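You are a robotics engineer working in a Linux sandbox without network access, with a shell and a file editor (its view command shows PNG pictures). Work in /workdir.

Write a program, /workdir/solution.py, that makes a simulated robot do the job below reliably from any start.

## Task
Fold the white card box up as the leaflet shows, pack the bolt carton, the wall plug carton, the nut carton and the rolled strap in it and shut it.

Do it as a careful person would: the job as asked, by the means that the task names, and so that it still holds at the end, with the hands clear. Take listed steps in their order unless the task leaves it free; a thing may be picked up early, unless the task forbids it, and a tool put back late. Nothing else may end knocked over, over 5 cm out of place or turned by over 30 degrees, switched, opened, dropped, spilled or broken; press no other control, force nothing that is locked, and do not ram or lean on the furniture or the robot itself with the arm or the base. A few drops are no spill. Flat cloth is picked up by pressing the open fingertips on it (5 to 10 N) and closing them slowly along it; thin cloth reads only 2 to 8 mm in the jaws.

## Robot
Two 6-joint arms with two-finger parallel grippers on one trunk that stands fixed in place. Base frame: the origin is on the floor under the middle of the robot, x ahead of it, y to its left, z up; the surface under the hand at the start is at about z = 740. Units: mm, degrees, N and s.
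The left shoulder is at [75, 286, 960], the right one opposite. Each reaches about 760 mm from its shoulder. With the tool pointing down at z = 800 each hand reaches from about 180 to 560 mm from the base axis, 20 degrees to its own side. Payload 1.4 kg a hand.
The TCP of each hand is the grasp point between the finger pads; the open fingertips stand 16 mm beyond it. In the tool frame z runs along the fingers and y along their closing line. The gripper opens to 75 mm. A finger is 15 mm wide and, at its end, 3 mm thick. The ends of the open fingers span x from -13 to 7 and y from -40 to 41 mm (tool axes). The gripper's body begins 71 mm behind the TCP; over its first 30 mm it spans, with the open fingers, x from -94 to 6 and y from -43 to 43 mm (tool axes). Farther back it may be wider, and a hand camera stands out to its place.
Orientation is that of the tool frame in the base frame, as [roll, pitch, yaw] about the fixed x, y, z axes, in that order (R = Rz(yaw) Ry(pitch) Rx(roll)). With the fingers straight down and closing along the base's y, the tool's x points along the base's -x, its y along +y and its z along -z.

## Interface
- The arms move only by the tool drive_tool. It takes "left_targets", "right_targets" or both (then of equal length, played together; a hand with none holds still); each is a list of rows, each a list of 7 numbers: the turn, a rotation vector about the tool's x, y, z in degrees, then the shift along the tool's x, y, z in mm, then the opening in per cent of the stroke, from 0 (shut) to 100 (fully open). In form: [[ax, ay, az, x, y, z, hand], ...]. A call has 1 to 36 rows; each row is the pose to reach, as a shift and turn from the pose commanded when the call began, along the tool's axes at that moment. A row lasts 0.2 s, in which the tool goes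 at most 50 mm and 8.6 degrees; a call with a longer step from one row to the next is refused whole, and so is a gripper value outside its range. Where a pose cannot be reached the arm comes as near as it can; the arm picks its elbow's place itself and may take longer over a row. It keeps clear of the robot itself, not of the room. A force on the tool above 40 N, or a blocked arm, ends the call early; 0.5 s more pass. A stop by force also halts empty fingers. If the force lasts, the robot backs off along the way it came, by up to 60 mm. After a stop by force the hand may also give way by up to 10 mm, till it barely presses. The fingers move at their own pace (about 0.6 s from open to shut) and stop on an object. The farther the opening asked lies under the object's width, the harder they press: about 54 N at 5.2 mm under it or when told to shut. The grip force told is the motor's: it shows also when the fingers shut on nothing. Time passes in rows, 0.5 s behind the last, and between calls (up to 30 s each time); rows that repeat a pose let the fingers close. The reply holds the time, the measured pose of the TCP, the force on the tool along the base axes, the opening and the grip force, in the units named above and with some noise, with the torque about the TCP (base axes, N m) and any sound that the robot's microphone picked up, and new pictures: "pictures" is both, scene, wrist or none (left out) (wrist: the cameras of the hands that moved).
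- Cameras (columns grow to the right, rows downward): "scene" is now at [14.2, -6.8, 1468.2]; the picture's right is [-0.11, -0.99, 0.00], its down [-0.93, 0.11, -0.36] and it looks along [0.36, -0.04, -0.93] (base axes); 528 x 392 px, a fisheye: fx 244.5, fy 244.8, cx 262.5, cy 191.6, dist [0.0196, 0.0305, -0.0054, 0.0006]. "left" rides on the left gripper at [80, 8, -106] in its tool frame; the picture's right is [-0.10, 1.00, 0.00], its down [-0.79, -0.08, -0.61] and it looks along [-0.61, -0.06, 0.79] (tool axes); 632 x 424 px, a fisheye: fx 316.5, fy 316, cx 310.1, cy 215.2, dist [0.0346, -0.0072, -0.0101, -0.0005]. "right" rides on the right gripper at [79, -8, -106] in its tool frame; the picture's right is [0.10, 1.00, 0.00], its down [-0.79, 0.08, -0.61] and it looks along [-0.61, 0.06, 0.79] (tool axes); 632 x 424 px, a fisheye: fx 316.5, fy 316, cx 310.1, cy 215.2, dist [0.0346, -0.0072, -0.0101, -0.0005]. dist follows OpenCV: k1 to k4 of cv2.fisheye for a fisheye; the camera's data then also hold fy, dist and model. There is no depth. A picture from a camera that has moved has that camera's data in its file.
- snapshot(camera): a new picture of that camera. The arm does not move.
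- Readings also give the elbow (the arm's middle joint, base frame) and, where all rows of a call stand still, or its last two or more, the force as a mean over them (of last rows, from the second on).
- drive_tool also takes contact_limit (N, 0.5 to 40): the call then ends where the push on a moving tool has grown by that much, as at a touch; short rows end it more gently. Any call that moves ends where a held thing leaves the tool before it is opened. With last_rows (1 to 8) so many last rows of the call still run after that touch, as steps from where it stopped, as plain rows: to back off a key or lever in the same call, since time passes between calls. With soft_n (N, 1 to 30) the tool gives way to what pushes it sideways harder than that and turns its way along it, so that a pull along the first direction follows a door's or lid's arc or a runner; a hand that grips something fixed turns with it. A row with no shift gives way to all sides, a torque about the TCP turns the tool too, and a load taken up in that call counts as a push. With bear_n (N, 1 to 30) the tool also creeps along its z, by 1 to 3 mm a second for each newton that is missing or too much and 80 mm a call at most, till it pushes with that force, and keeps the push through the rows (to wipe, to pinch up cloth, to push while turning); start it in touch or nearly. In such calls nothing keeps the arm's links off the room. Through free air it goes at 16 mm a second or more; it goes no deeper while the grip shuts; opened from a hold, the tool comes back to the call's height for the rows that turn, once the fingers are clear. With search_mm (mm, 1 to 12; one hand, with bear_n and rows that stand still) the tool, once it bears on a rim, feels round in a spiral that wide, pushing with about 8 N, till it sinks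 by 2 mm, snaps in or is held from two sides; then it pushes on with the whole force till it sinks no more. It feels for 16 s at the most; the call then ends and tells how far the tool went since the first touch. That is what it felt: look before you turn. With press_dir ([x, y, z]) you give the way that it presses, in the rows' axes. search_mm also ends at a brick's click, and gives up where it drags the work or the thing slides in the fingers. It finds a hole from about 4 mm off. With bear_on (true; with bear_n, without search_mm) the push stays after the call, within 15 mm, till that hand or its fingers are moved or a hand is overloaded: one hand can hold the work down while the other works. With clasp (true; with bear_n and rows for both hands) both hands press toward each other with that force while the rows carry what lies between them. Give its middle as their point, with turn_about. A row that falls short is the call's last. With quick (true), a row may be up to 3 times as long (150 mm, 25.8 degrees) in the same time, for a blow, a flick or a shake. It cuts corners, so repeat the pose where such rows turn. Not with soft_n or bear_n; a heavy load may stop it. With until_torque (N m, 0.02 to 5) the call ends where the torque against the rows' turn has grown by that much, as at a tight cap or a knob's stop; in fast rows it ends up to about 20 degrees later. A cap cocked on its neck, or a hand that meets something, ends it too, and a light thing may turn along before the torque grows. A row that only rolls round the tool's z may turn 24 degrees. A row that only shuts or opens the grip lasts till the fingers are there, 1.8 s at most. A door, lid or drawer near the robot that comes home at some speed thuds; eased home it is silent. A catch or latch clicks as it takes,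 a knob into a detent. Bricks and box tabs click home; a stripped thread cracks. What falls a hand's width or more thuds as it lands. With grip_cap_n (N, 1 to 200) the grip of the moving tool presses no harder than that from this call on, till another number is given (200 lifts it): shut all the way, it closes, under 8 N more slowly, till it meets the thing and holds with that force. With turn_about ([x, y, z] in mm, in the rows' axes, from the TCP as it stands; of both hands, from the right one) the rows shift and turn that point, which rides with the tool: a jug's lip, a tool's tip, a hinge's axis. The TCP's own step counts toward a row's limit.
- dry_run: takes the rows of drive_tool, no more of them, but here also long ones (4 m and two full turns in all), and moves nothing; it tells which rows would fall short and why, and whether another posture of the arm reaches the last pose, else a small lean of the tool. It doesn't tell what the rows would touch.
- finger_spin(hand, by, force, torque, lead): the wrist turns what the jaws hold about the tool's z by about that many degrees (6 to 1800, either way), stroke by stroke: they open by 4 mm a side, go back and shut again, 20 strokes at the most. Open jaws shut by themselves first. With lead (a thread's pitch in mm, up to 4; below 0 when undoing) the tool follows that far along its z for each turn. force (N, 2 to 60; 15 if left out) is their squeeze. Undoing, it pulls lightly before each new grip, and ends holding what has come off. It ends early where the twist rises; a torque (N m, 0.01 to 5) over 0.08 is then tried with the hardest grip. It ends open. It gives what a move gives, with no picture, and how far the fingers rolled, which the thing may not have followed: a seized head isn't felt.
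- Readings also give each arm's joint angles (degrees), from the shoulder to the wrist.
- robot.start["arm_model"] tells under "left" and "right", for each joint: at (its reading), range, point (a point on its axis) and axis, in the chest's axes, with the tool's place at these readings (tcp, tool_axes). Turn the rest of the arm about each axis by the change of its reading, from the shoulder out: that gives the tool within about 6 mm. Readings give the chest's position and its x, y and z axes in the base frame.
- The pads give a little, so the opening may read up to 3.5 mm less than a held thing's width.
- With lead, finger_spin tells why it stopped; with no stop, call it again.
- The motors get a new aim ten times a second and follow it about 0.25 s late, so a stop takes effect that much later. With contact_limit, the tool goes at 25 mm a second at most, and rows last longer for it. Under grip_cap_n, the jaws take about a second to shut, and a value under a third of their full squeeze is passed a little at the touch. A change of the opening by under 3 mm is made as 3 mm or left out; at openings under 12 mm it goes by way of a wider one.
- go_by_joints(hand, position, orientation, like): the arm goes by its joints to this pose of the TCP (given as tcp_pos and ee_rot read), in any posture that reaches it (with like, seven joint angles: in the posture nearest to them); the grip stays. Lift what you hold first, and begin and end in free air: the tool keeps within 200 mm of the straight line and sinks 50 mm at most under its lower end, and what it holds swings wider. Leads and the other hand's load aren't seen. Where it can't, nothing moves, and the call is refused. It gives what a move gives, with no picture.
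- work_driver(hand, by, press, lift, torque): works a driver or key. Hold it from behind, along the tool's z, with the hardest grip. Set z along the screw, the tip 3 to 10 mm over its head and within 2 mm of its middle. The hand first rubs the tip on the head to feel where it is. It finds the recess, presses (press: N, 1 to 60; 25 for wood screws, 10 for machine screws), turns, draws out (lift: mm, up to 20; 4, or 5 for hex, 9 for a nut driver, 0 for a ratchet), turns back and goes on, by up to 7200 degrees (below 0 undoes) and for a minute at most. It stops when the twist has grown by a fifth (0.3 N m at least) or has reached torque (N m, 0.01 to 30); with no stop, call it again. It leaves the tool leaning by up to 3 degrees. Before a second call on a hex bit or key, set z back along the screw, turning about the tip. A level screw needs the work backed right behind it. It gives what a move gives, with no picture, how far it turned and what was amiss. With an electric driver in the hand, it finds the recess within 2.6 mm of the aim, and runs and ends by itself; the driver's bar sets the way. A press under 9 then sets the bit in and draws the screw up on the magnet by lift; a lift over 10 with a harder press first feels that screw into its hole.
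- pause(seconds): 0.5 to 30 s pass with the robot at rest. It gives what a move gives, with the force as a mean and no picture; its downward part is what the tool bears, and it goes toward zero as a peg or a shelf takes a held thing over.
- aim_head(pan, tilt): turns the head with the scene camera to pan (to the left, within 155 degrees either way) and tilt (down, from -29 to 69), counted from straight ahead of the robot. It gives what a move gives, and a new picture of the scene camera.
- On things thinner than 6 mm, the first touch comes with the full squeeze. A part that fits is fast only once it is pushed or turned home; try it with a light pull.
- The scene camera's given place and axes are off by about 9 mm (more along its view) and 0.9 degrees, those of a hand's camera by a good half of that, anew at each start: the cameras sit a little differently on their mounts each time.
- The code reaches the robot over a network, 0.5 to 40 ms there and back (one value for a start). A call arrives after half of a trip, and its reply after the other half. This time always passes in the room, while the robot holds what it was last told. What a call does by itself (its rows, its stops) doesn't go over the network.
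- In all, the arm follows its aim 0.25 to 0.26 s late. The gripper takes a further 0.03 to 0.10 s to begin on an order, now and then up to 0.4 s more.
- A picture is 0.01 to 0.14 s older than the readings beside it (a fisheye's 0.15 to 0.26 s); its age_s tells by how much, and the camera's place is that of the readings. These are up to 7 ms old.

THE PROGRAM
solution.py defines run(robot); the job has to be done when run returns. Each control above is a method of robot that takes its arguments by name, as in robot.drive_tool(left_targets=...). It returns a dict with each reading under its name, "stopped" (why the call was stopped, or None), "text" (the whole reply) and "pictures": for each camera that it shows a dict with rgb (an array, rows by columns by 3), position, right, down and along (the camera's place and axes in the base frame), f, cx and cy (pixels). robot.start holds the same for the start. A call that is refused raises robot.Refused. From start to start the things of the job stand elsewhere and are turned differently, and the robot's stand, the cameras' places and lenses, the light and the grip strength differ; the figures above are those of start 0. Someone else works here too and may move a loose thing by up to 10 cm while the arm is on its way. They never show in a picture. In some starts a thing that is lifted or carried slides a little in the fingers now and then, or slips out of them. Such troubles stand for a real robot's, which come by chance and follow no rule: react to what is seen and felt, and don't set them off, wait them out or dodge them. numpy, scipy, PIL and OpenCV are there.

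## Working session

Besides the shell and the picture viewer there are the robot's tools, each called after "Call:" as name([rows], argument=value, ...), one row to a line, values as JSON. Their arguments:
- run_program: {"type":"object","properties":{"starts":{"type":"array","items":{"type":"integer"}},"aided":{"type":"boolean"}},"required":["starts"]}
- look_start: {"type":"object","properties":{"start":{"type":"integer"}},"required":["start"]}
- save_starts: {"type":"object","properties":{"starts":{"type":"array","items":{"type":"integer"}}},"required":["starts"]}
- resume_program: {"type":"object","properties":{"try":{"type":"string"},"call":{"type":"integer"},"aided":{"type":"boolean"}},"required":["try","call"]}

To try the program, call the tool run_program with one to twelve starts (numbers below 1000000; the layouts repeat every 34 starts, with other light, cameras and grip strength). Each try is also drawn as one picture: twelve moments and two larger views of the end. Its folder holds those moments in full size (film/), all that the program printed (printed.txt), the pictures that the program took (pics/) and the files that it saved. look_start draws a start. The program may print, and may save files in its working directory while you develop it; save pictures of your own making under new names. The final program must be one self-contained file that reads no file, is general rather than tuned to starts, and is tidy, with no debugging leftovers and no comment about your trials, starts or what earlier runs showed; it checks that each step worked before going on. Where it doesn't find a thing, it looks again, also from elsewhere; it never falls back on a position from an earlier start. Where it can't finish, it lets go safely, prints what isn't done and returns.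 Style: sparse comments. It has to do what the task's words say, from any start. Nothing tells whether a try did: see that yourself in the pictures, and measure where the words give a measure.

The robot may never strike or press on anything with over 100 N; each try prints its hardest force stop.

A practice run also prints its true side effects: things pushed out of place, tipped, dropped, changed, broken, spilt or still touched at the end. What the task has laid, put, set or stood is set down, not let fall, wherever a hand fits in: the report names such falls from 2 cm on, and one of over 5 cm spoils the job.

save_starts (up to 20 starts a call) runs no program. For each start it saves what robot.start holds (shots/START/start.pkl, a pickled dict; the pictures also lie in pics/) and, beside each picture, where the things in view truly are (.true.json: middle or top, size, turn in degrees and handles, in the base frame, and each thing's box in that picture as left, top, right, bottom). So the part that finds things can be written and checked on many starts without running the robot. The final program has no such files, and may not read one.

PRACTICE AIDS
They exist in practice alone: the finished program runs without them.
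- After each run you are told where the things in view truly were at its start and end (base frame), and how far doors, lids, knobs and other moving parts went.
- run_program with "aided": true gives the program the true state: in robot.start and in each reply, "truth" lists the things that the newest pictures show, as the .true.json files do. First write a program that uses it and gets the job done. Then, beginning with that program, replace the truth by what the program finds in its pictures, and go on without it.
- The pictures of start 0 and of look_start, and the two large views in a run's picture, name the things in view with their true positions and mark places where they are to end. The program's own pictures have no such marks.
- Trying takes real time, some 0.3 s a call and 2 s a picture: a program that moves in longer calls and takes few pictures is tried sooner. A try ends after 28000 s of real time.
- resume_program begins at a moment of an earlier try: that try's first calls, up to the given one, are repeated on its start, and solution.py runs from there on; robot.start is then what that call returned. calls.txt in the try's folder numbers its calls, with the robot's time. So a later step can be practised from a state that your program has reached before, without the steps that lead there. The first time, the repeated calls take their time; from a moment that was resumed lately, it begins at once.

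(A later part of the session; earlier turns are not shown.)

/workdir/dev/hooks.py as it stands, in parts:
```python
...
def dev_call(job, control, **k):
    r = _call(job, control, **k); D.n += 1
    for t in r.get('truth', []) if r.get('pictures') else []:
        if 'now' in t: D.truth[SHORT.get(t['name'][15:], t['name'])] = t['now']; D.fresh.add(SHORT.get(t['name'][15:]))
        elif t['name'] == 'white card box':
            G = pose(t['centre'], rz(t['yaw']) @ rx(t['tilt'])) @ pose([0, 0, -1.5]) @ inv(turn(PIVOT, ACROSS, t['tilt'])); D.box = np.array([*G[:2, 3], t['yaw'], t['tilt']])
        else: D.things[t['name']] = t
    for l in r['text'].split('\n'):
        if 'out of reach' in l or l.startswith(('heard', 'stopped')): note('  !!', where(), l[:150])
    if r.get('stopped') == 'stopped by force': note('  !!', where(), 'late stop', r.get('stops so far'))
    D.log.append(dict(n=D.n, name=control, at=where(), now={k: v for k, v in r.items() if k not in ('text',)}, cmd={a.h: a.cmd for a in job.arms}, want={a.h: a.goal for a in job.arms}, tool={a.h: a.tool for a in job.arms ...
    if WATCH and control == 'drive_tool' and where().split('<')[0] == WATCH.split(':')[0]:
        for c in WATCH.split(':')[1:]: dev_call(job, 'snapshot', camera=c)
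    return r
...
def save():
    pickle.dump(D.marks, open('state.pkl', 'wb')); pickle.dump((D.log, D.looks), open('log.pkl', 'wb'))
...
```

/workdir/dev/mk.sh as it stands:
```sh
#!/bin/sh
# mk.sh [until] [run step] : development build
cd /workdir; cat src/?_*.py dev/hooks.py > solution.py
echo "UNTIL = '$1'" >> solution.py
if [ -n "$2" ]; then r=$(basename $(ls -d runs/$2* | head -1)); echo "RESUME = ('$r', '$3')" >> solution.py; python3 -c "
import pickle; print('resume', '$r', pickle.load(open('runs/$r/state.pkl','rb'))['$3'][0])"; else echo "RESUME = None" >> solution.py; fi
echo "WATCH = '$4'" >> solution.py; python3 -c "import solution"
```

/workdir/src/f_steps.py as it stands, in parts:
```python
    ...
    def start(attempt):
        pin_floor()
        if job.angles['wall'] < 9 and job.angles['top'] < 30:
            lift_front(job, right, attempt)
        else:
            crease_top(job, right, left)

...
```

```bash
cd /workdir && ls runs/091_start206/film; cut -c1-170 runs/091_start206/calls.txt | sed -n 111,215p | tr '\n' ';' | sed 's/drive_tool/D/g; s/snapshot/S/g'; echo; ls runs/091_start206/pics | grep png | tr '\n' ' '; cat runs/091_start206/printed.txt | head; cat dev/hooks.py
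```

```text
00_0s.png
01_9s.png
02_47s.png
03_74s.png
04_91s.png
05_132s.png
06_170s.png
07_228s.png
08_276s.png
09_340s.png
10_444s.png
11_460s.png
111 226.6 s D;112 228.3 s D;113 229.4 s D;114 236.9 s D;115 238.5 s D;116 241.7 s D;117 241.7 s S;118 244.2 s D;119 246.2 s D;120 248.1 s D;121 248.8 s D;122 250.6 s D;123 250.6 s S;124 250.6 s S;125 252.9 s D;126 252.9 s S;127 255.4 s D;128 257.1 s D;129 259.0 s D;130 259.8 s D;131 261.5 s D;132 261.5 s S;133 261.6 s S;134 265.9 s D;135 273.4 s D;136 273.4 s S;137 275.8 s D;138 277.6 s D;139 284.2 s D;140 289.7 s pause;141 291.2 s D;142 292.6 s D;143 292.6 s S;144 294.6 s D;145 296.9 s D;146 296.9 s S;147 298.7 s D;148 300.8 s D;149 300.8 s S;150 302.2 s D;151 308.8 s D;152 310.9 s D;153 310.9 s S;154 315.5 s D;155 316.6 s D;156 319.3 s D;157 320.1 s go_by_joints;158 320.1 s S;159 320.3 s S;160 325.8 s D;161 332.4 s D;162 334.0 s D;163 337.0 s D;164 337.1 s S;165 339.5 s D;166 341.4 s D;167 342.2 s D;168 343.9 s D;169 343.9 s S;170 344.0 s S;171 350.9 s D;172 350.9 s S;173 351.1 s S;174 353.9 s D;175 358.2 s D;176 358.2 s S;177 359.3 s D;178 360.9 s D;179 367.6 s D;180 372.1 s pause;181 376.6 s D;182 378.1 s D;183 379.4 s D;184 379.4 s S;185 383.9 s D;186 383.9 s S;187 385.1 s D;188 386.6 s D;189 393.4 s D;190 397.9 s pause;191 402.2 s D;192 403.8 s D;193 405.1 s D;194 405.1 s S;195 409.5 s D;196 409.5 s S;197 410.8 s D;198 412.3 s D;199 419.3 s D;200 423.8 s pause;201 428.4 s D;202 429.9 s D;203 431.2 s D;204 431.2 s S;205 435.0 s D;206 436.7 s D;207 437.9 s D;208 444.2 s D;209 450.8 s D;210 450.8 s S;211 451.0 s S;212 453.2 s D;213 459.8 s D;
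000_left.png 000_right.png 000_scene.png 004_scene.png 006_scene.png 007_scene.png 009_left.png 010_left.png 013_left.png 014_left.png 016_left.png 017_left.png 020_left.png 021_left.png 025_left.png 031_left.png 032_scene.png 034_left.png 035_left.png 038_left.png 039_left.png 042_left.png 043_left.png 046_left.png 047_left.png 051_right.png 052_right.png 055_right.png 056_right.png 059_right.png 060_right.png 062_right.png 063_right.png 066_scene.png 067_scene.png 072_right.png 075_left.png 081_left.png 084_right.png 094_left.png 099_right.png 102_left.png 107_left.png 116_left.png 123_left.png 124_scene.png 128_right.png 131_left.png 136_left.png 145_left.png 151_left.png 152_scene.png 154_left.png 160_left.png 161_scene.png 164_right.png 173_left.png 176_right.png 179_left.png 184_left.png 189_right.png 190_scene.png 195_left.png 201_left.png 202_scene.png 204_right.png 205_scene.png 208_left.png 217_left.png 219_left.png 228_left.png 230_left.png 239_left.png 246_right.png 247_scene.png Stopped: the box has been moved. Not done: the ears, the front wall, the back wall, the lid's wings, the lid's flap, packing, shutting the lid.


# ---- development hooks
import pickle, os, copy, time, traceback, sys
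np.set_printoptions(suppress=True, linewidth=220, precision=1)
SHORT = {'left side': 'near side', 'right side': 'far side', 'left front ear': 'near front ear', 'right front ear': 'far front ear', 'left back ear': 'near back ear', 'right back ear': 'far back ear', 'front wall': 'wall', 'wall top': 'top', 'inner wall': 'inner', 'back wall': 'back', 'lid': 'lid', 'lid flap': 'flap', 'left lid wing': 'near wing', 'right lid wing': 'far wing'}
def abbr(k): return k if ' ' not in k else ''.join(w[0] for w in k.split())
WATCH = ''
class D: n = 0; log = []; out = None; truth = {}; box = None; things = {}; shown = {}; looks = []; marks = {}; fresh = set()
def note(*a):
    D.out.write(f'[{D.n}] ' + ' '.join(str(x) for x in a) + '\n'); D.out.flush()
def where(skip=2):
    f, names = sys._getframe(skip), []
    while f and f.f_code.co_name not in ('run', 'dev_run'):
        if f.f_code.co_name not in ('<lambda>', 'insist', 'look', 'call', 'send', 'move', 'play', 'act') and not f.f_code.co_name.startswith('dev_'): names.append(f.f_code.co_name)
        f = f.f_back
    return '<'.join(names[:3])
def freeze(job):
    s = {k: v for k, v in job.__dict__.items() if k not in ('robot', 'arms', 'left', 'right', 'views', 'belief', 'now')}
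    s['now'] = {k: v for k, v in job.now.items() if k not in ('pictures', 'truth')}
    return copy.deepcopy((s, job.belief.x, job.belief.P, [{k: v for k, v in a.__dict__.items() if k not in ('job', 'chain')} for a in job.arms], D.truth, D.box, D.things))
def thaw(state, robot):
    s, x, P, arms, D.truth, D.box, D.things = copy.deepcopy(state)
    class R: start = s['now']
    job = Job(R); job.robot = robot; job.__dict__.update(s); job.belief.x, job.belief.P = x, P
    for a, d in zip(job.arms, arms): a.__dict__.update(d)
    return job
_call, _look, _spot, _rows, _travel, _send = Job.call, Job.look, Job.spot, Arm.rows, Job.travel, Arm.send
def dev_call(job, control, **k):
    r = _call(job, control, **k); D.n += 1
    for t in r.get('truth', []) if r.get('pictures') else []:
        if 'now' in t: D.truth[SHORT.get(t['name'][15:], t['name'])] = t['now']; D.fresh.add(SHORT.get(t['name'][15:]))
        elif t['name'] == 'white card box':
            G = pose(t['centre'], rz(t['yaw']) @ rx(t['tilt'])) @ pose([0, 0, -1.5]) @ inv(turn(PIVOT, ACROSS, t['tilt'])); D.box = np.array([*G[:2, 3], t['yaw'], t['tilt']])
        else: D.things[t['name']] = t
    for l in r['text'].split('\n'):
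        if 'out of reach' in l or l.startswith(('heard', 'stopped')): note('  !!', where(), l[:150])
    if r.get('stopped') == 'stopped by force': note('  !!', where(), 'late stop', r.get('stops so far'))
    D.log.append(dict(n=D.n, name=control, at=where(), now={k: v for k, v in r.items() if k not in ('text',)}, cmd={a.h: a.cmd for a in job.arms}, want={a.h: a.goal for a in job.arms}, tool={a.h: a.tool for a in job.arms}, push={a.h: a.push for a in job.arms}, frame=job.frame, opening={a.h: a.opening for a in job.arms}))
    if WATCH and control == 'drive_tool' and where().split('<')[0] == WATCH.split(':')[0]:
        for c in WATCH.split(':')[1:]: dev_call(job, 'snapshot', camera=c)
    return r
def dev_look(job, *cams, **k):
    state, n0 = freeze(job), D.n; D.fresh = set(); t = time.time()
    job.views = []
    try: _look(job, *cams, **k)
    finally:
        D.looks.append(dict(n0=n0, n=D.n, state=state, cams=cams, args=k, after=freeze(job), at=where()))
        report(job, ''.join(v.name[0] for v in job.views))
_view = Job.view
def dev_view(job, c):
    v = _view(job, c); job.views = getattr(job, 'views', [])[-3:] + [v]; return v
Job.view = dev_view
def report(job, cams):
    b = job.belief; q = b.judge(job.views); est = np.r_[b['box'], b['tilt']]; bits = []
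    for name in NAMES[1:]:
        tr = D.truth.get(name) if name in D.fresh else None
        if abs(b[name] - D.shown.get(name, 0)) > 2.5 or tr is not None and abs(tr - b[name]) > 4:
            bits.append(f'{abbr(name)}={b[name]:.0f}' + (f'({tr:.0f})' + '*' * int(abs(tr - b[name]) > 6) if tr is not None else '')); D.shown[name] = b[name]
    note(where(3), cams, 'q %.0f %.2f' % q, est.round().astype(int), 'err', (est - D.box) if D.box is not None else '', *bits)
def dev_spot(job, name, view, at, reach):
    ok = _spot(job, name, view, at, reach); t = D.things.get(name); T = job.items.get(name)
    note(where(), 'spot', name, view.name, ok and T[:3, 3].round(), ok and t and ('err', T[:3, 3] + 11 * UP - t['centre'], round((yaw_of(T) - t['yaw'] + 90) % 180 - 90), 'tilt', t.get('tilt')))
    return ok
def dev_rows(arm, *a):
    rows = _rows(arm, *a); worst = np.full(5, 999.); other = arm.other.beads(); q = arm.readings; blocks = arm.job.blocks(); held = [b for n, b in zip([0] * (len(blocks) - len(arm.job.items)) + list(arm.job.items), blocks) if not n or not any(k in where() for k in ('carry', 'pull', 'shut', 'close'))]
    for G, gap in rows[::2] + rows[-1:]:
        q, _ = arm.chain.ik(G, q); balls = arm_beads(arm.chain, q + arm.zero, gap)
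        worst = np.minimum(worst, [q[2], bead_gap(balls, other), min((q - arm.chain.lo).min(), (arm.chain.hi - q).min()), plate_gap(balls), block_gap(balls, held)])
    if (worst < [30, 15, 1, 4, 3]).any(): note('  LOW elbow/gap/limit/plate/block', where(), arm.h, worst, q)
    return rows
Job.call, Job.look, Job.spot, Arm.rows = dev_call, dev_look, dev_spot, dev_rows
def save():
    pickle.dump(D.marks, open('state.pkl', 'wb')); pickle.dump((D.log, D.looks), open('log.pkl', 'wb'))
real_run, real_job = run, Job
class Until(Exception): pass
def run(robot):
    global Job, STEPS
    D.out = open('notes.txt', 'w'); first = 0; D.n, D.log, D.looks, D.truth, D.box, D.things, D.shown, D.marks = 0, [], [], {}, None, {}, {}, {}
    all_steps = STEPS; names = [s.__name__ for s, _ in STEPS]
    if RESUME:
        D.marks = pickle.load(open(f'/workdir/runs/{RESUME[0]}/state.pkl', 'rb')); first = names.index(RESUME[1])
        D.n, state = D.marks[RESUME[1]]; job = thaw(state, robot); D.marks = {k: v for k, v in D.marks.items() if k in names[:first]}
        Job = lambda robot: job
    def wrap(step):
        def dev_run(job):
            D.marks.setdefault(step.__name__, (D.n, freeze(job))); note('==', step.__name__, 'clock', job.now['clock'])
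            if step.__name__ == UNTIL: raise Until
            try: step(job)
            except Exception as e:
                note('FAILED', repr(e), '' if isinstance(e, Failed) else traceback.format_exc()); print('FAILED in', step.__name__, repr(e)); raise
            if step.__name__ == 'shut': print('all steps done'); note('DONE')
        return dev_run
    STEPS = [(wrap(s), w) for s, w in all_steps[first:]]
    try: real_run(robot)
    except Until: pass
    except Exception: note('FAILED', traceback.format_exc()); print('CRASH')
    finally: Job, STEPS = real_job, all_steps
    save()
```

```bash
cd /workdir && python3 -c "
from PIL import Image
import glob
r='runs/091_start206/pics/'
names=['067_scene','072_right','075_left','081_left','094_left','102_left','107_left','116_left','124_scene','152_scene','161_scene','190_scene']
W,H=480,330
im=Image.new('RGB',(W*3,H*4))
from PIL import ImageDraw
for i,n in enumerate(names):
    p=Image.open(r+n+'.png').convert('RGB').resize((W,H)); ImageDraw.Draw(p).text((5,5),n,fill='yellow'); im.paste(p,(i%3*W,i//3*H))
im.save('pics/m.png')"
```

```text
(no output)
```

View /workdir/pics/m.png

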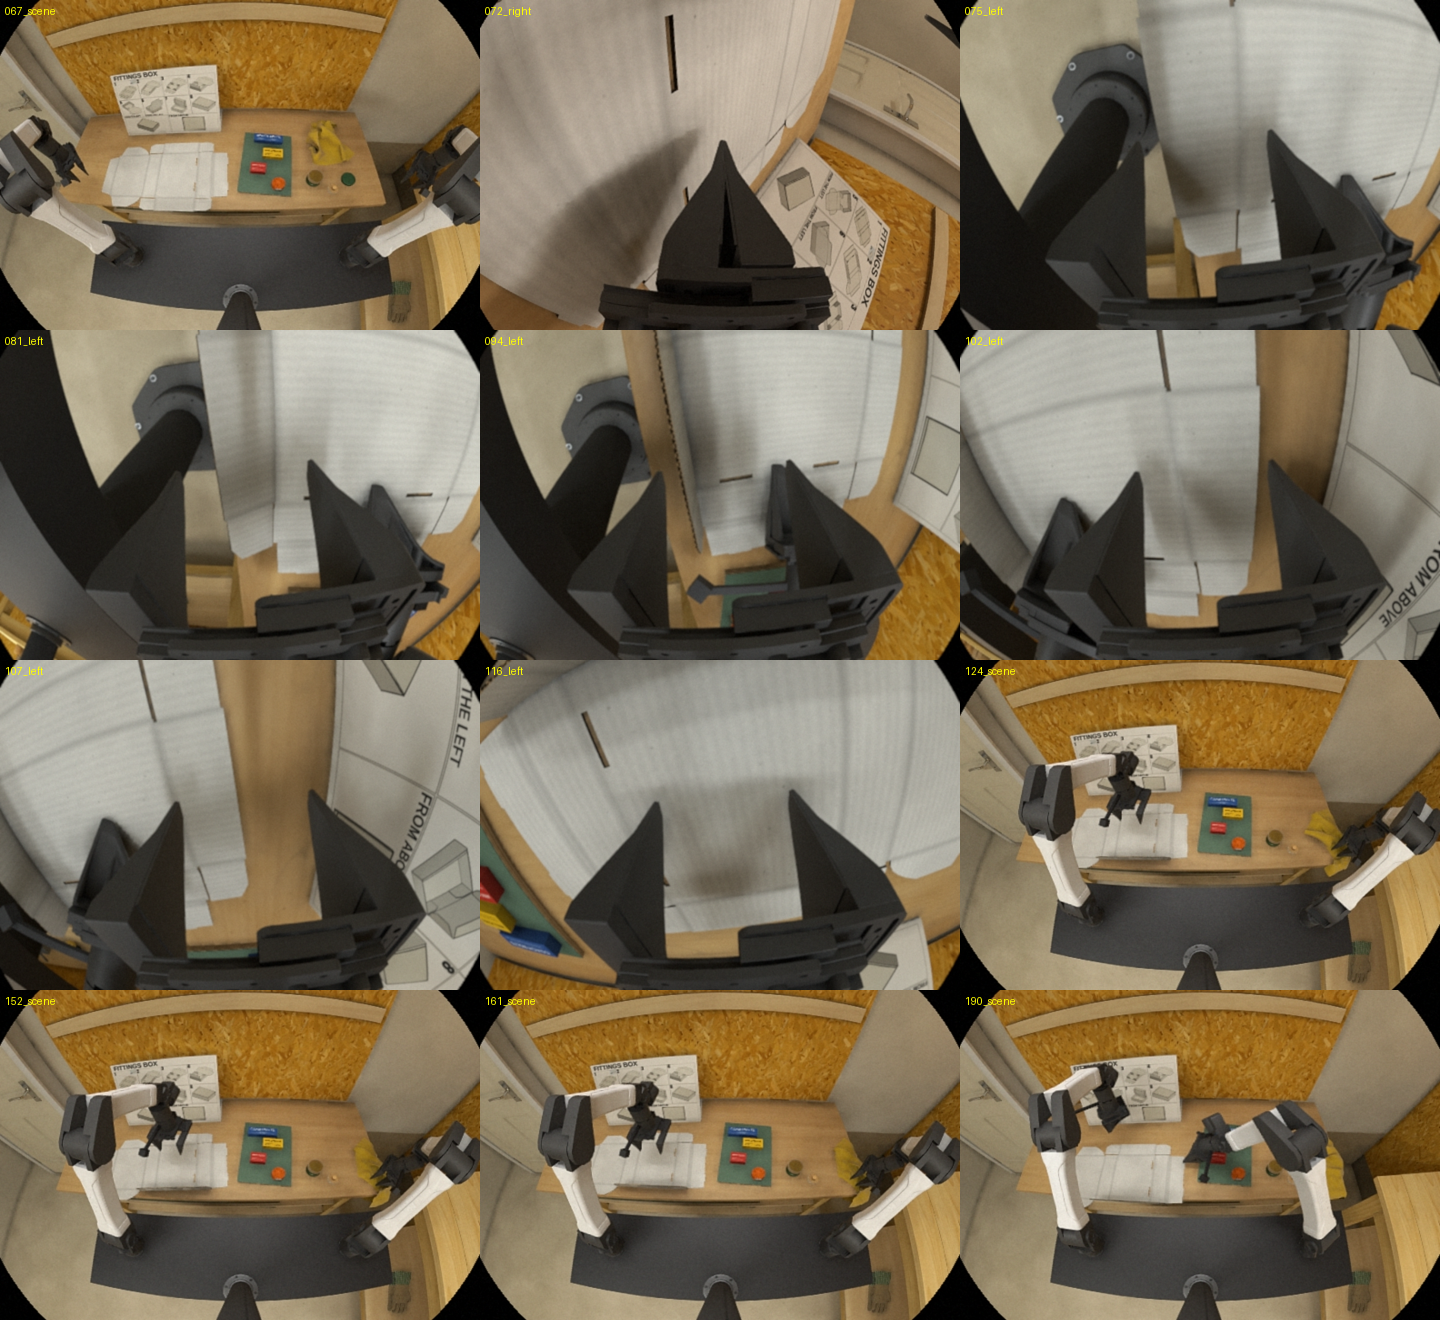

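```bash
cd /workdir && sh dev/mk.sh && cat dev/sm.py | head -30
```

```text
"""sm.py RUN : per start, the number of acts of each kind and odd notes."""
import sys,glob,pickle,collections,re,os
usual={'check<drag_blank<prepare':2,'check<fold_sides':4,'check<fold_ears':4,'started<fold_front':2,'locked<fold_front':1,'check<fold_back':1,'check<fold_wings':2,'check<fold_flap':1,'tucked<close<shut':1,'is_shut<shut':1}
for d in sorted(glob.glob(f'/workdir/runs/{sys.argv[1]}_start*')):
    if not os.path.exists(d+'/notes.txt'): print(d,'no notes'); continue
    N=open(d+'/notes.txt').read().splitlines()
    c=collections.OrderedDict()
    for l in N:
        m=re.match(r'\[\d+\] (\S+) (\w+ q |spot)',l)
        if m and not m[1].startswith(('approach','calibrate','take_stock')): c[m[1]]=c.get(m[1],0)+1
    print(os.path.basename(d),' '.join(f'{k}:{v}' for k,v in c.items() if k in usual and v!=usual[k] or 'pack' in k and '<' in k))
    for l in N:
        if 'FAILED' in l or '*' in l and len(sys.argv)>2 or 'stop' in l or 'thud' in l: print('   ',l[:170])
```

Call:
run_program(starts=[206,65,211], aided=true)

```text
start 206: the program ran to its end; ended at 868 s after 382 calls; force stops 0; side effects: none; picture: runs/092_start206/film.png
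truly, at the start (base frame, mm): white card box middle [378.0, 232.0, 741.0], turned 1.0 degrees; bolt carton middle [556.0, -107.0, 763.0], turned -96.0 degrees; white card box inside top [378.0, 233.0, 743.0], turned 1.0 degrees; wall plug carton middle [481.0, -119.0, 763.0], turned -96.0 degrees; nut carton middle [415.0, -61.0, 763.0], turned -96.0 degrees; rolled strap middle [346.0, -128.0, 763.0], turned -96.0 degrees; white card box front wall middle [379.0, 128.0, 741.0], turned to -0.0 degrees (shut 90.0, open 0.0); wax tin middle [370.0, -265.0, 761.0], turned -90.0 degrees; white card box wall top middle [380.0, 99.0, 741.0], turned to -0.0 degrees (shut 90.0, open 0.0); fittings board middle [451.0, -95.0, 746.0], turned -96.0 degrees; white card box inner wall middle [380.0, 69.0, 741.0], turned to -0.0 degrees (shut 90.0, open 0.0); white card box left side middle [250.0, 230.0, 741.0], turned to -0.0 degrees (shut 90.0, open 0.0); white card box left front ear middle [251.0, 127.0, 741.0], turned to -0.0 degrees (shut 90.0, open 0.0); white card box back wall middle [376.0, 335.0, 741.0], turned to -0.0 degrees (shut 90.0, open 0.0); white card box right side middle [506.0, 234.0, 741.0], turned to 0.0 degrees (shut 90.0, open 0.0); white card box right front ear middle [507.0, 131.0, 741.0], turned to -0.0 degrees (shut 90.0, open 0.0)
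truly, at the end (base frame, mm): wax tin lid middle [370.0, -410.0, 746.0], turned -90.0 degrees; wax pad middle [330.0, -338.0, 750.0], turned -90.0 degrees; wax tin middle [370.0, -265.0, 761.0], turned -90.0 degrees; white card box back wall middle [416.0, 235.0, 768.0], turned to 88.0 degrees (shut 90.0, open 0.0); white card box left lid wing middle [323.0, 155.0, 773.0], turned to 88.0 degrees (shut 90.0, open 0.0); white card box lid middle [420.0, 165.0, 793.0], turned to 93.0 degrees (shut 90.0, open 0.0); white card box left side middle [319.0, 151.0, 768.0], turned to 89.4 degrees (shut 90.0, open 0.0); duster middle [570.0, -346.0, 762.0], its own corners [[646.0, -424.0, 741.0], [677.0, -312.0, 743.0], [523.0, -288.0, 741.0], [498.0, -479.0, 741.0]], 28% lying open; fittings box leaflet middle [681.0, 295.0, 883.0], turned -89.0 degrees; white card box right side middle [522.0, 165.0, 768.0], turned to 89.4 degrees (shut 90.0, open 0.0)
truly, parts that move: white card box front wall turns from 90 (shut) to 0 (open) degrees: -0 at the start, -4.3 to 90.5 on the way, 89.5 at the end; white card box wall top turns from 90 (shut) to 0 (open) degrees: -0 at the start, -0.2 to 96.8 on the way, 85.6 at the end; white card box inner wall turns from 90 (shut) to 0 (open) degrees: -0 at the start, -1.6 to 109.2 on the way, 93.6 at the end; white card box left side turns from 90 (shut) to 0 (open) degrees: -0 at the start, -0 to 139.8 on the way, 89.4 at the end; white card box left front ear turns from 90 (shut) to 0 (open) degrees: -0 at the start, -10.7 to 151.6 on the way, 89.6 at the end; white card box back wall turns from 90 (shut) to 0 (open) degrees: -0 at the start, -1.3 to 90.5 on the way, 88 at the end; white card box right side turns from 90 (shut) to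 0 (open) degrees: 0 at the start, 0 to 141.9 on the way, 89.4 at the end; white card box right front ear turns from 90 (shut) to 0 (open) degrees: -0 at the start, -15.5 to 151.3 on the way, 89.6 at the end
all steps done

start 65: the program ran to its end; ended at 859 s after 378 calls; force stops 0; side effects: none; picture: runs/092_start65/film.png
truly, at the start (base frame, mm): white card box middle [496.0, 131.0, 741.0], turned -3.0 degrees; bolt carton middle [371.0, -146.0, 763.0], turned 76.0 degrees; white card box inside top [496.0, 133.0, 743.0], turned -3.0 degrees; wall plug carton middle [447.0, -144.0, 763.0], turned 76.0 degrees; nut carton middle [505.0, -210.0, 763.0], turned 76.0 degrees; rolled strap middle [582.0, -152.0, 763.0], turned 76.0 degrees; white card box left side middle [368.0, 138.0, 741.0], turned to 0.0 degrees (shut 90.0, open 0.0); white card box left front ear middle [362.0, 36.0, 741.0], turned to -0.0 degrees (shut 90.0, open 0.0); white card box left back ear middle [374.0, 241.0, 741.0], turned to 0.0 degrees (shut 90.0, open 0.0); wax pad middle [380.0, -438.0, 750.0], turned -90.0 degrees; white card box front wall middle [490.0, 28.0, 741.0], turned to -0.0 degrees (shut 90.0, open 0.0); wax tin lid middle [420.0, -510.0, 746.0], turned -90.0 degrees; white card box wall top middle [488.0, -2.0, 741.0], turned to -0.0 degrees (shut 90.0, open 0.0); white card box back wall middle [502.0, 234.0, 741.0], turned to -0.0 degrees (shut 90.0, open 0.0); wax tin middle [420.0, -365.0, 761.0], turned -90.0 degrees; white card box inner wall middle [487.0, -31.0, 741.0], turned to -0.0 degrees (shut 90.0, open 0.0)
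truly, at the end (base frame, mm): white card box middle [386.0, 88.0, 741.0], turned 36.0 degrees; bolt carton middle [377.0, 48.0, 754.0], turned 37.0 degrees; white card box inside top [385.0, 89.0, 743.0], turned 36.0 degrees; wall plug carton middle [447.0, -144.0, 763.0], turned 76.0 degrees; nut carton middle [381.0, 120.0, 754.0], turned 38.0 degrees; rolled strap middle [452.0, 102.0, 754.0], turned 86.0 degrees; wax pad middle [380.0, -438.0, 750.0], turned -90.0 degrees; wax tin lid middle [420.0, -510.0, 746.0], turned -90.0 degrees; white card box lid flap middle [269.0, 247.0, 906.0], turned to 58.4 degrees (shut 90.0, open 0.0); white card box right lid wing middle [377.0, 267.0, 843.0], turned to 85.2 degrees (shut 90.0, open 0.0); wax tin middle [420.0, -365.0, 761.0], turned -90.0 degrees; white card box lid middle [289.0, 220.0, 828.0], turned to 20.3 degrees (shut 90.0, open 0.0); white card box right back ear middle [400.0, 191.0, 768.0], turned to 87.3 degrees (shut 90.0, open 0.0); white card box left lid wing middle [217.0, 150.0, 843.0], turned to 84.0 degrees (shut 90.0, open 0.0); white card box back wall middle [327.0, 168.0, 756.0], turned to 33.2 degrees (shut 90.0, open 0.0); duster middle [620.0, -446.0, 762.0], its own corners [[696.0, -524.0, 741.0], [727.0, -412.0, 743.0], [573.0, -388.0, 741.0], [548.0, -579.0, 741.0]], 28% lying open
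truly, parts that move: white card box left side turns from 90 (shut) to 0 (open) degrees: 0 at the start, 0 to 136.6 on the way, 89 at the end; white card box left front ear turns from 90 (shut) to 0 (open) degrees: -0 at the start, -4 to 151.5 on the way, 89.6 at the end; white card box left back ear turns from 90 (shut) to 0 (open) degrees: 0 at the start, -4 to 151.4 on the way, 87.6 at the end; white card box front wall turns from 90 (shut) to 0 (open) degrees: -0 at the start, -5.7 to 90.4 on the way, 89.5 at the end; white card box wall top turns from 90 (shut) to 0 (open) degrees: -0 at the start, -0.2 to 97.1 on the way, 83.8 at the end; white card box back wall turns from 90 (shut) to 0 (open) degrees: -0 at the start, -1.3 to 38.5 on the way, 33.2 at the end; white card box inner wall turns from 90 (shut) to 0 (open) degrees: -0 at the start, -1.6 to 109.2 on the way, 95.3 at the end; white card box left lid wing turns from 90 (shut) to 0 (open) degrees: 0 at the start, 0 to 145.1 on the way, 84 at the end
FAILED in pack Failed('the right arm cannot reach [862. -23. 813.]')
FAILED in pack Failed('the right arm cannot reach [862. -23. 813.]')
FAILED in pack Failed('the right arm cannot reach [863. -23. 813.]')
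FAILED in pack Failed('the right arm cannot reach [863. -23. 813.]')
FAILED in pack Failed('the right arm cannot reach [865. -21. 813.]')
Stopped: the right arm cannot reach [865. -21. 813.]. Not done: packing, shutting the lid.

start 211: the program ran to its end; ended at 859 s after 388 calls; force stops 0; side effects: none; picture: runs/092_start211/film.png
truly, at the start (base frame, mm): white card box middle [402.0, 169.0, 741.0], turned -14.0 degrees; bolt carton middle [536.0, -152.0, 763.0], turned -93.0 degrees; white card box inside top [402.0, 171.0, 743.0], turned -14.0 degrees; wall plug carton middle [462.0, -168.0, 763.0], turned -93.0 degrees; nut carton middle [393.0, -114.0, 763.0], turned -93.0 degrees; rolled strap middle [328.0, -185.0, 763.0], turned -93.0 degrees; white card box front wall middle [376.0, 69.0, 741.0], turned to -0.0 degrees (shut 90.0, open 0.0); white card box wall top middle [368.0, 40.0, 741.0], turned to -0.0 degrees (shut 90.0, open 0.0); white card box left front ear middle [252.0, 102.0, 741.0], turned to -0.0 degrees (shut 90.0, open 0.0); white card box inner wall middle [361.0, 12.0, 741.0], turned to -0.0 degrees (shut 90.0, open 0.0); wax pad middle [330.0, -438.0, 750.0], turned -90.0 degrees; white card box left side middle [277.0, 201.0, 741.0], turned to -0.0 degrees (shut 90.0, open 0.0); wax tin lid middle [370.0, -510.0, 746.0], turned -90.0 degrees; wax tin middle [370.0, -365.0, 761.0], turned -90.0 degrees; white card box right front ear middle [500.0, 38.0, 741.0], turned to -0.0 degrees (shut 90.0, open 0.0); white card box right side middle [526.0, 137.0, 741.0], turned to 0.0 degrees (shut 90.0, open 0.0)
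truly, at the end (base frame, mm): wax tin lid middle [370.0, -510.0, 746.0], turned -90.0 degrees; wax pad middle [330.0, -438.0, 750.0], turned -90.0 degrees; wax tin middle [370.0, -365.0, 761.0], turned -90.0 degrees; duster middle [570.0, -446.0, 762.0], its own corners [[646.0, -524.0, 741.0], [677.0, -412.0, 743.0], [523.0, -388.0, 741.0], [498.0, -579.0, 741.0]], 28% lying open; white card box back wall middle [397.0, 251.0, 768.0], turned to 87.9 degrees (shut 90.0, open 0.0); white card box lid middle [406.0, 180.0, 794.0], turned to 92.4 degrees (shut 90.0, open 0.0); white card box left lid wing middle [309.0, 165.0, 774.0], turned to 88.0 degrees (shut 90.0, open 0.0); white card box left side middle [306.0, 161.0, 768.0], turned to 89.3 degrees (shut 90.0, open 0.0); white card box right side middle [508.0, 186.0, 768.0], turned to 89.3 degrees (shut 90.0, open 0.0); fittings board middle [431.0, -146.0, 746.0], turned -93.0 degrees
truly, parts that move: white card box front wall turns from 90 (shut) to 0 (open) degrees: -0 at the start, -5.8 to 90.5 on the way, 89.5 at the end; white card box wall top turns from 90 (shut) to 0 (open) degrees: -0 at the start, -0.2 to 97 on the way, 87 at the end; white card box left front ear turns from 90 (shut) to 0 (open) degrees: -0 at the start, -9.5 to 152 on the way, 89.6 at the end; white card box inner wall turns from 90 (shut) to 0 (open) degrees: -0 at the start, -1.6 to 109.3 on the way, 92.2 at the end; white card box left side turns from 90 (shut) to 0 (open) degrees: -0 at the start, -0 to 139.3 on the way, 89.3 at the end; white card box right front ear turns from 90 (shut) to 0 (open) degrees: -0 at the start, -16.3 to 152 on the way, 89.6 at the end; white card box right side turns from 90 (shut) to 0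 (open) degrees: 0 at the start, 0 to 142.1 on the way, 89.3 at the end; white card box left lid wing turns from 90 (shut) to 0 (open) degrees: 0 at the start, 0 to 144.9 on the way, 88 at the end
all steps done
```

```bash
cd /workdir && cat > solution.py <<'EOF'
def run(robot):
    print(robot.start.get('stopped'))
    print(robot.start['text'][:1500])
EOF
grep -n "pack" runs/092_start65/notes.txt | cut -c1-200 | head -40; grep -n "take_stock" runs/092_start65/notes.txt | cut -c1-200
```

```text
78:[279] == pack clock 636.5
79:[284] pack rs q 85 0.71 [367  98  37   0] err [-8.7  9.4  1.1 -0. ]
80:[285] search_item<pack spot bolt carton scene False False
81:[287] search_item<pack spot bolt carton scene [ 370. -136.  754.] ('err', array([-1. , 10.2,  2.4]), 3, 'tilt', 0)
82:[288] search_item<pack spot wall plug carton scene False False
83:[290] search_item<pack spot wall plug carton scene [856. -24. 742.] ('err', array([409.5, 119.5,  -9.6]), -85, 'tilt', 0)
84:[291] search_item<pack spot nut carton scene [ 503. -196.  754.] ('err', array([-2. , 14. ,  2.4]), -2, 'tilt', 0)
85:[292] search_item<pack spot rolled strap scene [ 576. -137.  754.] ('err', array([-5.5, 14.8,  2.4]), -76, 'tilt', 0)
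87:[299] carry<pack r q 54 0.67 [366  97  37   0] err [-10.2   7.9   1.    0. ]
88:[303] check<pack spot bolt carton right [357.  55. 745.] ('err', array([-9.6,  5.4,  2.5]), 2, 'tilt', 0)
90:[311] carry<pack r q 42 0.68 [366  97  37   0] err [-10.2   7.8   0.9   0. ]
91:[312]   !! lower<carry<pack stopped in row 8 (right hand): the force on the tool changed by as much as was asked; the commanded pose now lies on the row's line, as far along as t
92:[315] check<pack spot nut carton right [360. 129. 745.] ('err', array([-12. ,   6.6,   2.3]), 1, 'tilt', 0)
94:[323] carry<pack r q 33 0.63 [368  97  37   0] err [-7.9  7.8  0.7  0. ]
95:[327] check<pack spot rolled strap right [433. 107. 745.] ('err', array([-11.6,   6.6,   2.3]), -84, 'tilt', 0)
97:[330] == pack clock 742.6
99:[339] pack rs q 73 0.64 [375 100  37   0] err [-8.6 10.1  1.1  0. ]
100:[340] search_item<pack spot wall plug carton scene [856. -24. 742.] ('err', array([409.5, 119.5,  -9.6]), -85, 'tilt', 0)
102:[342] == pack clock 768.5
104:[351] pack rs q 71 0.64 [376 100  37   0] err [-7.8  9.9  1.4 -0. ]
105:[352] search_item<pack spot wall plug carton scene [858. -24. 742.] ('err', array([410.9, 119.5,  -9.6]), -85, 'tilt', 0)
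107:[354] == pack clock 799.2
109:[363] pack rs q 70 0.63 [377  99  37   0] err [-8.1 10.   1.3  0. ]
110:[364] search_item<pack spot wall plug carton scene [858. -24. 742.] ('err', array([410.9, 119.5,  -9.6]), -85, 'tilt', 0)
112:[366] == pack clock 829.1
114:[375] pack rs q 70 0.63 [377  98  38   0] err [-8.7  9.8  1.6 -0. ] top=88(84) nw=83
115:[376] search_item<pack spot wall plug carton scene [860. -23. 742.] ('err', array([413. , 120.9,  -9.6]), -85, 'tilt', 0)
2:[6] take_stock<survey spot bolt carton scene [ 382. -144.  753.] ('err', array([11. ,  2.5,  0.9]), 0, 'tilt', 0)
3:[6] take_stock<survey spot wall plug carton scene False False
4:[6] take_stock<survey spot nut carton scene [ 515. -209.  753.] ('err', array([10. ,  1.4,  0.9]), -4, 'tilt', 0)
5:[6] take_stock<survey spot rolled strap scene [ 591. -152.  753.] ('err', array([8.6, 0.1, 0.9]), -76, 'tilt', 0)
24:[64] take_stock<prepare spot bolt carton scene [ 369. -137.  755.] ('err', array([-2.4,  8.8,  3.3]), 0, 'tilt', 0)
25:[64] take_stock<prepare spot wall plug carton scene False False
26:[64] take_stock<prepare spot nut carton scene [ 503. -198.  755.] ('err', array([-2. , 11.9,  3.3]), -2, 'tilt', 0)
27:[64] take_stock<prepare spot rolled strap scene [ 576. -140.  755.] ('err', array([-5.5, 12. ,  3.3]), -76, 'tilt', 0)
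```

Call:
resume_program(try="091_start206", call=90)

```text
start 206: the program ran to its end; ended at 180 s after 0 calls; force stops 0; side effects: wax lid on the floor; polishing cloth was pushed out of place; polishing cloth is still touched; picture: runs/093_start206/film.png
truly, at the start (base frame, mm): white card box middle [378.0, 232.0, 741.0], turned 1.0 degrees; bolt carton middle [556.0, -107.0, 763.0], turned -96.0 degrees; white card box inside top [378.0, 233.0, 743.0], turned 1.0 degrees; wall plug carton middle [481.0, -119.0, 763.0], turned -96.0 degrees; nut carton middle [415.0, -61.0, 763.0], turned -96.0 degrees; rolled strap middle [346.0, -128.0, 763.0], turned -96.0 degrees; white card box front wall middle [379.0, 128.0, 741.0], turned to -0.0 degrees (shut 90.0, open 0.0); wax tin middle [370.0, -265.0, 761.0], turned -90.0 degrees; white card box wall top middle [380.0, 99.0, 741.0], turned to -0.0 degrees (shut 90.0, open 0.0); fittings board middle [451.0, -95.0, 746.0], turned -96.0 degrees; white card box inner wall middle [380.0, 69.0, 741.0], turned to -0.0 degrees (shut 90.0, open 0.0); white card box left side middle [250.0, 230.0, 741.0], turned to -0.0 degrees (shut 90.0, open 0.0); white card box left front ear middle [251.0, 127.0, 741.0], turned to -0.0 degrees (shut 90.0, open 0.0); white card box back wall middle [376.0, 335.0, 741.0], turned to -0.0 degrees (shut 90.0, open 0.0); white card box right side middle [506.0, 234.0, 741.0], turned to 0.0 degrees (shut 90.0, open 0.0); white card box right front ear middle [507.0, 131.0, 741.0], turned to -0.0 degrees (shut 90.0, open 0.0)
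truly, at the end (base frame, mm): white card box middle [371.0, 243.0, 741.0], turned 4.0 degrees; bolt carton middle [538.0, -83.0, 763.0], turned -94.0 degrees; white card box inside top [371.0, 244.0, 743.0], turned 4.0 degrees; wall plug carton middle [481.0, -119.0, 763.0], turned -96.0 degrees; nut carton middle [415.0, -61.0, 763.0], turned -96.0 degrees; rolled strap middle [346.0, -128.0, 763.0], turned -96.0 degrees; duster middle [352.0, -521.0, 745.0], its own corners [[528.0, -548.0, 741.0], [418.0, -424.0, 741.0], [251.0, -468.0, 713.0], [341.0, -574.0, 658.0]], 29% lying open; wax pad middle [330.0, -338.0, 750.0], turned -90.0 degrees; white card box lid flap middle [351.0, 537.0, 742.0], turned to 0.0 degrees (shut 90.0, open 0.0); white card box lid middle [357.0, 443.0, 742.0], turned to -0.0 degrees (shut 90.0, open 0.0); white card box left lid wing middle [240.0, 439.0, 742.0], turned to 0.0 degrees (shut 90.0, open 0.0); white card box left back ear middle [258.0, 338.0, 768.0], turned to -0.2 degrees (shut 90.0, open 0.0); white card box back wall middle [364.0, 346.0, 742.0], turned to 0.0 degrees (shut 90.0, open 0.0); white card box right lid wing middle [474.0, 455.0, 742.0], turned to 0.0 degrees (shut 90.0, open 0.0); wax tin middle [370.0, -265.0, 761.0], turned -90.0 degrees; white card box right back ear middle [491.0, 354.0, 742.0], turned to 0.3 degrees (shut 90.0, open 0.0)
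truly, parts that move: white card box front wall turns from 90 (shut) to 0 (open) degrees: -0 at the start, -0 to 0.2 on the way, -0 at the end; white card box wall top turns from 90 (shut) to 0 (open) degrees: -0 at the start, -0 to -0 on the way, 0 at the end; white card box inner wall turns from 90 (shut) to 0 (open) degrees: -0 at the start, -0 to -0 on the way, 0 at the end; white card box left side turns from 90 (shut) to 0 (open) degrees: -0 at the start, -0 to 139.1 on the way, 80.5 at the end; white card box left front ear turns from 90 (shut) to 0 (open) degrees: -0 at the start, -9.2 to -0 on the way, -0.2 at the end; white card box back wall turns from 90 (shut) to 0 (open) degrees: -0 at the start, -0 to -0 on the way, 0 at the end; white card box right side turns from 90 (shut) to 0 (open) degrees: 0 at the start, 0 to 0.2 on the way, 0 at the end; white card box right front ear turns from 90 (shut) to 0 (open) degrees: -0 at the start, -0 to 0.1 on the way, 0.1 at the end
None
clock: 180.0
left_tcp_pos: [298.4, 525.3, 922.6]
left_ee_rot: [-179.0, 9.0, -133.4]
left_wrist_force: [-1.6, -0.6, 0.1]
left_mean force: [0.18, 0.02, -0.36]
left_wrist_torque: [0.04, 0.01, 0.01]
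left_opening: 34.8
left_grasp_force: 0.1
left_joint angles: [-44.0, 14.6, 0.0, 100.3, 56.1, 89.4, 2.5]
left_elbow: [122.0, 360.1, 1215.9]
right_tcp_pos: [302.7, -509.5, 767.4]
right_ee_rot: [164.5, -6.6, 134.5]
right_wrist_force: [-0.5, 0.9, 0.7]
right_mean force: [-0.66, 0.88, 0.61]
right_wrist_torque: [0.01, -0.07, -0.06]
right_opening: 34.8
right_grasp_force: 0.0
right_joint angles: [-48.2, 42.1, 0.0, 101.2, 44.0, 74.9, -2.8]
right_elbow: [191.2, -447.1, 1156.1]
right joints allow a turn about the tool's z of: [120.0, -120.0]
chest position: [0.1, -0.1, 960.3]
chest axes: [[1.0, 0.0, 0.0], [0.0, 1.0, 0.0], [0.0, 0.0, 1.0]]
head pan, tilt: [0.0, 60.0]
heard: thud
```

```bash
cd /workdir && cat > solution.py <<'EOF'
def run(robot):
    t = robot.start['text'].split('\n')
    print(robot.start.get('stopped'), [l for l in t if not l.startswith(('left_', 'chest', 'head'))])
EOF
```

```text
(no output)
```

Call:
resume_program(try="091_start206", call=88)

```text
start 206: the program ran to its end; ended at 171 s after 0 calls; force stops 0; side effects: none; picture: runs/094_start206/film.png
truly, at the start (base frame, mm): white card box middle [378.0, 232.0, 741.0], turned 1.0 degrees; bolt carton middle [556.0, -107.0, 763.0], turned -96.0 degrees; white card box inside top [378.0, 233.0, 743.0], turned 1.0 degrees; wall plug carton middle [481.0, -119.0, 763.0], turned -96.0 degrees; nut carton middle [415.0, -61.0, 763.0], turned -96.0 degrees; rolled strap middle [346.0, -128.0, 763.0], turned -96.0 degrees; white card box front wall middle [379.0, 128.0, 741.0], turned to -0.0 degrees (shut 90.0, open 0.0); wax tin middle [370.0, -265.0, 761.0], turned -90.0 degrees; white card box wall top middle [380.0, 99.0, 741.0], turned to -0.0 degrees (shut 90.0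, open 0.0); fittings board middle [451.0, -95.0, 746.0], turned -96.0 degrees; white card box inner wall middle [380.0, 69.0, 741.0], turned to -0.0 degrees (shut 90.0, open 0.0); white card box left side middle [250.0, 230.0, 741.0], turned to -0.0 degrees (shut 90.0, open 0.0); white card box left front ear middle [251.0, 127.0, 741.0], turned to -0.0 degrees (shut 90.0, open 0.0); white card box back wall middle [376.0, 335.0, 741.0], turned to -0.0 degrees (shut 90.0, open 0.0); white card box right side middle [506.0, 234.0, 741.0], turned to 0.0 degrees (shut 90.0, open 0.0); white card box right front ear middle [507.0, 131.0, 741.0], turned to -0.0 degrees (shut 90.0, open 0.0)
truly, at the end (base frame, mm): white card box middle [371.0, 243.0, 741.0], turned 4.0 degrees; bolt carton middle [538.0, -83.0, 763.0], turned -94.0 degrees; white card box inside top [371.0, 244.0, 743.0], turned 4.0 degrees; wall plug carton middle [481.0, -119.0, 763.0], turned -96.0 degrees; nut carton middle [415.0, -61.0, 763.0], turned -96.0 degrees; rolled strap middle [346.0, -128.0, 763.0], turned -96.0 degrees; white card box back wall middle [364.0, 346.0, 742.0], turned to 0.0 degrees (shut 90.0, open 0.0); white card box right side middle [498.0, 251.0, 742.0], turned to 0.0 degrees (shut 90.0, open 0.0); white card box right back ear middle [491.0, 354.0, 742.0], turned to 0.3 degrees (shut 90.0, open 0.0); white card box left side middle [265.0, 235.0, 768.0], turned to 80.5 degrees (shut 90.0, open 0.0); white card box front wall middle [378.0, 139.0, 741.0], turned to -0.0 degrees (shut 90.0, open 0.0); white card box left back ear middle [258.0, 338.0, 768.0], turned to -0.2 degrees (shut 90.0, open 0.0); white card box lid flap middle [351.0, 537.0, 742.0], turned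 to 0.0 degrees (shut 90.0, open 0.0); white card box right front ear middle [505.0, 149.0, 742.0], turned to 0.1 degrees (shut 90.0, open 0.0); white card box wall top middle [380.0, 110.0, 742.0], turned to 0.0 degrees (shut 90.0, open 0.0); white card box lid middle [357.0, 443.0, 742.0], turned to -0.0 degrees (shut 90.0, open 0.0)
truly, parts that move: white card box front wall turns from 90 (shut) to 0 (open) degrees: -0 at the start, -0 to 0.2 on the way, -0 at the end; white card box wall top turns from 90 (shut) to 0 (open) degrees: -0 at the start, -0 to -0 on the way, 0 at the end; white card box inner wall turns from 90 (shut) to 0 (open) degrees: -0 at the start, -0 to -0 on the way, 0 at the end; white card box left side turns from 90 (shut) to 0 (open) degrees: -0 at the start, -0 to 139.1 on the way, 80.5 at the end; white card box left front ear turns from 90 (shut) to 0 (open) degrees: -0 at the start, -9.2 to -0 on the way, -0.2 at the end; white card box back wall turns from 90 (shut) to 0 (open) degrees: -0 at the start, -0 to -0 on the way, 0 at the end; white card box right side turns from 90 (shut) to 0 (open) degrees: 0 at the start, 0 to 0.2 on the way, 0 at the end; white card box right front ear turns from 90 (shut) to 0 (open) degrees: -0 at the start, -0 to 0.1 on the way, 0.1 at the end
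None ['clock: 171.4', 'right_tcp_pos: [410.4, 276.2, 854.6]', 'right_ee_rot: [109.9, -5.9, 150.0]', 'right_wrist_force: [1.4, 0.6, -1.4]', 'right_mean force: [0.09, 0.61, -1.25]', 'right_wrist_torque: [-0.04, -0.03, -0.06]', 'right_opening: 0.0', 'right_grasp_force: 39.5', 'right_joint angles: [52.9, 61.6, 0.0, 79.6, -31.2, 81.3, 93.1]', 'right_elbow: [212.2, -99.1, 1085.1]', "right joints allow a turn about the tool's z of: [20.0, -210.0]"]
```

Call:
resume_program(try="091_start206", call=84)

```text
start 206: the program ran to its end; ended at 160 s after 0 calls; force stops 0; side effects: fittings box is still touched; picture: runs/095_start206/film.png
truly, at the start (base frame, mm): white card box middle [378.0, 232.0, 741.0], turned 1.0 degrees; bolt carton middle [556.0, -107.0, 763.0], turned -96.0 degrees; white card box inside top [378.0, 233.0, 743.0], turned 1.0 degrees; wall plug carton middle [481.0, -119.0, 763.0], turned -96.0 degrees; nut carton middle [415.0, -61.0, 763.0], turned -96.0 degrees; rolled strap middle [346.0, -128.0, 763.0], turned -96.0 degrees; white card box front wall middle [379.0, 128.0, 741.0], turned to -0.0 degrees (shut 90.0, open 0.0); wax tin middle [370.0, -265.0, 761.0], turned -90.0 degrees; white card box wall top middle [380.0, 99.0, 741.0], turned to -0.0 degrees (shut 90.0, open 0.0); fittings board middle [451.0, -95.0, 746.0], turned -96.0 degrees; white card box inner wall middle [380.0, 69.0, 741.0], turned to -0.0 degrees (shut 90.0, open 0.0); white card box left side middle [250.0, 230.0, 741.0], turned to -0.0 degrees (shut 90.0, open 0.0); white card box left front ear middle [251.0, 127.0, 741.0], turned to -0.0 degrees (shut 90.0, open 0.0); white card box back wall middle [376.0, 335.0, 741.0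], turned to -0.0 degrees (shut 90.0, open 0.0); white card box right side middle [506.0, 234.0, 741.0], turned to 0.0 degrees (shut 90.0, open 0.0); white card box right front ear middle [507.0, 131.0, 741.0], turned to -0.0 degrees (shut 90.0, open 0.0)
truly, at the end (base frame, mm): white card box middle [371.0, 243.0, 741.0], turned 4.0 degrees; bolt carton middle [538.0, -83.0, 763.0], turned -94.0 degrees; white card box inside top [370.0, 244.0, 743.0], turned 4.0 degrees; wall plug carton middle [481.0, -119.0, 763.0], turned -96.0 degrees; nut carton middle [415.0, -61.0, 763.0], turned -96.0 degrees; rolled strap middle [346.0, -128.0, 763.0], turned -96.0 degrees; white card box right side middle [498.0, 251.0, 741.0], turned to -0.0 degrees (shut 90.0, open 0.0); white card box right back ear middle [491.0, 354.0, 742.0], turned to 0.3 degrees (shut 90.0, open 0.0); white card box front wall middle [378.0, 139.0, 742.0], turned to 0.0 degrees (shut 90.0, open 0.0); white card box back wall middle [364.0, 346.0, 741.0], turned to 0.0 degrees (shut 90.0, open 0.0); white card box wall top middle [380.0, 110.0, 742.0], turned to 0.0 degrees (shut 90.0, open 0.0); white card box left side middle [265.0, 235.0, 768.0], turned to 80.5 degrees (shut 90.0, open 0.0); white card box right front ear middle [505.0, 149.0, 742.0], turned to 0.1 degrees (shut 90.0, open 0.0); white card box inner wall middle [382.0, 80.0, 742.0], turned to 0.0 degrees (shut 90.0, open 0.0); white card box left front ear middle [272.0, 133.0, 768.0], turned to -0.2 degrees (shut 90.0, open 0.0); white card box left back ear middle [258.0, 338.0, 768.0], turned to -0.2 degrees (shut 90.0, open 0.0)
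truly, parts that move: white card box front wall turns from 90 (shut) to 0 (open) degrees: -0 at the start, -0 to 0.2 on the way, 0 at the end; white card box wall top turns from 90 (shut) to 0 (open) degrees: -0 at the start, -0 to -0 on the way, 0 at the end; white card box inner wall turns from 90 (shut) to 0 (open) degrees: -0 at the start, -0 to -0 on the way, 0 at the end; white card box left side turns from 90 (shut) to 0 (open) degrees: -0 at the start, -0 to 139.1 on the way, 80.5 at the end; white card box left front ear turns from 90 (shut) to 0 (open) degrees: -0 at the start, -9.2 to -0 on the way, -0.2 at the end; white card box back wall turns from 90 (shut) to 0 (open) degrees: -0 at the start, -0 to -0 on the way, 0 at the end; white card box right side turns from 90 (shut) to 0 (open) degrees: 0 at the start, 0 to 0.2 on the way, -0 at the end; white card box right front ear turns from 90 (shut) to 0 (open) degrees: -0 at the start, -0 to 0.1 on the way, 0.1 at the end
None ['clock: 160.1', 'right_tcp_pos: [403.1, 238.3, 756.2]', 'right_ee_rot: [129.2, -0.2, 146.8]', 'right_wrist_force: [-0.6, -1.0, 3.3]', 'right_mean force: [-1.28, -0.29, 3.08]', 'right_wrist_torque: [0.02, -0.02, -0.04]', 'right_opening: 0.0', 'right_grasp_force: 39.5', 'right_joint angles: [52.7, 65.4, 0.0, 78.3, -14.4, 86.7, 87.6]', 'right_elbow: [218.2, -93.1, 1070.1]', "left joints allow a turn about the tool's z of: [40.0, -200.0]"]
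```

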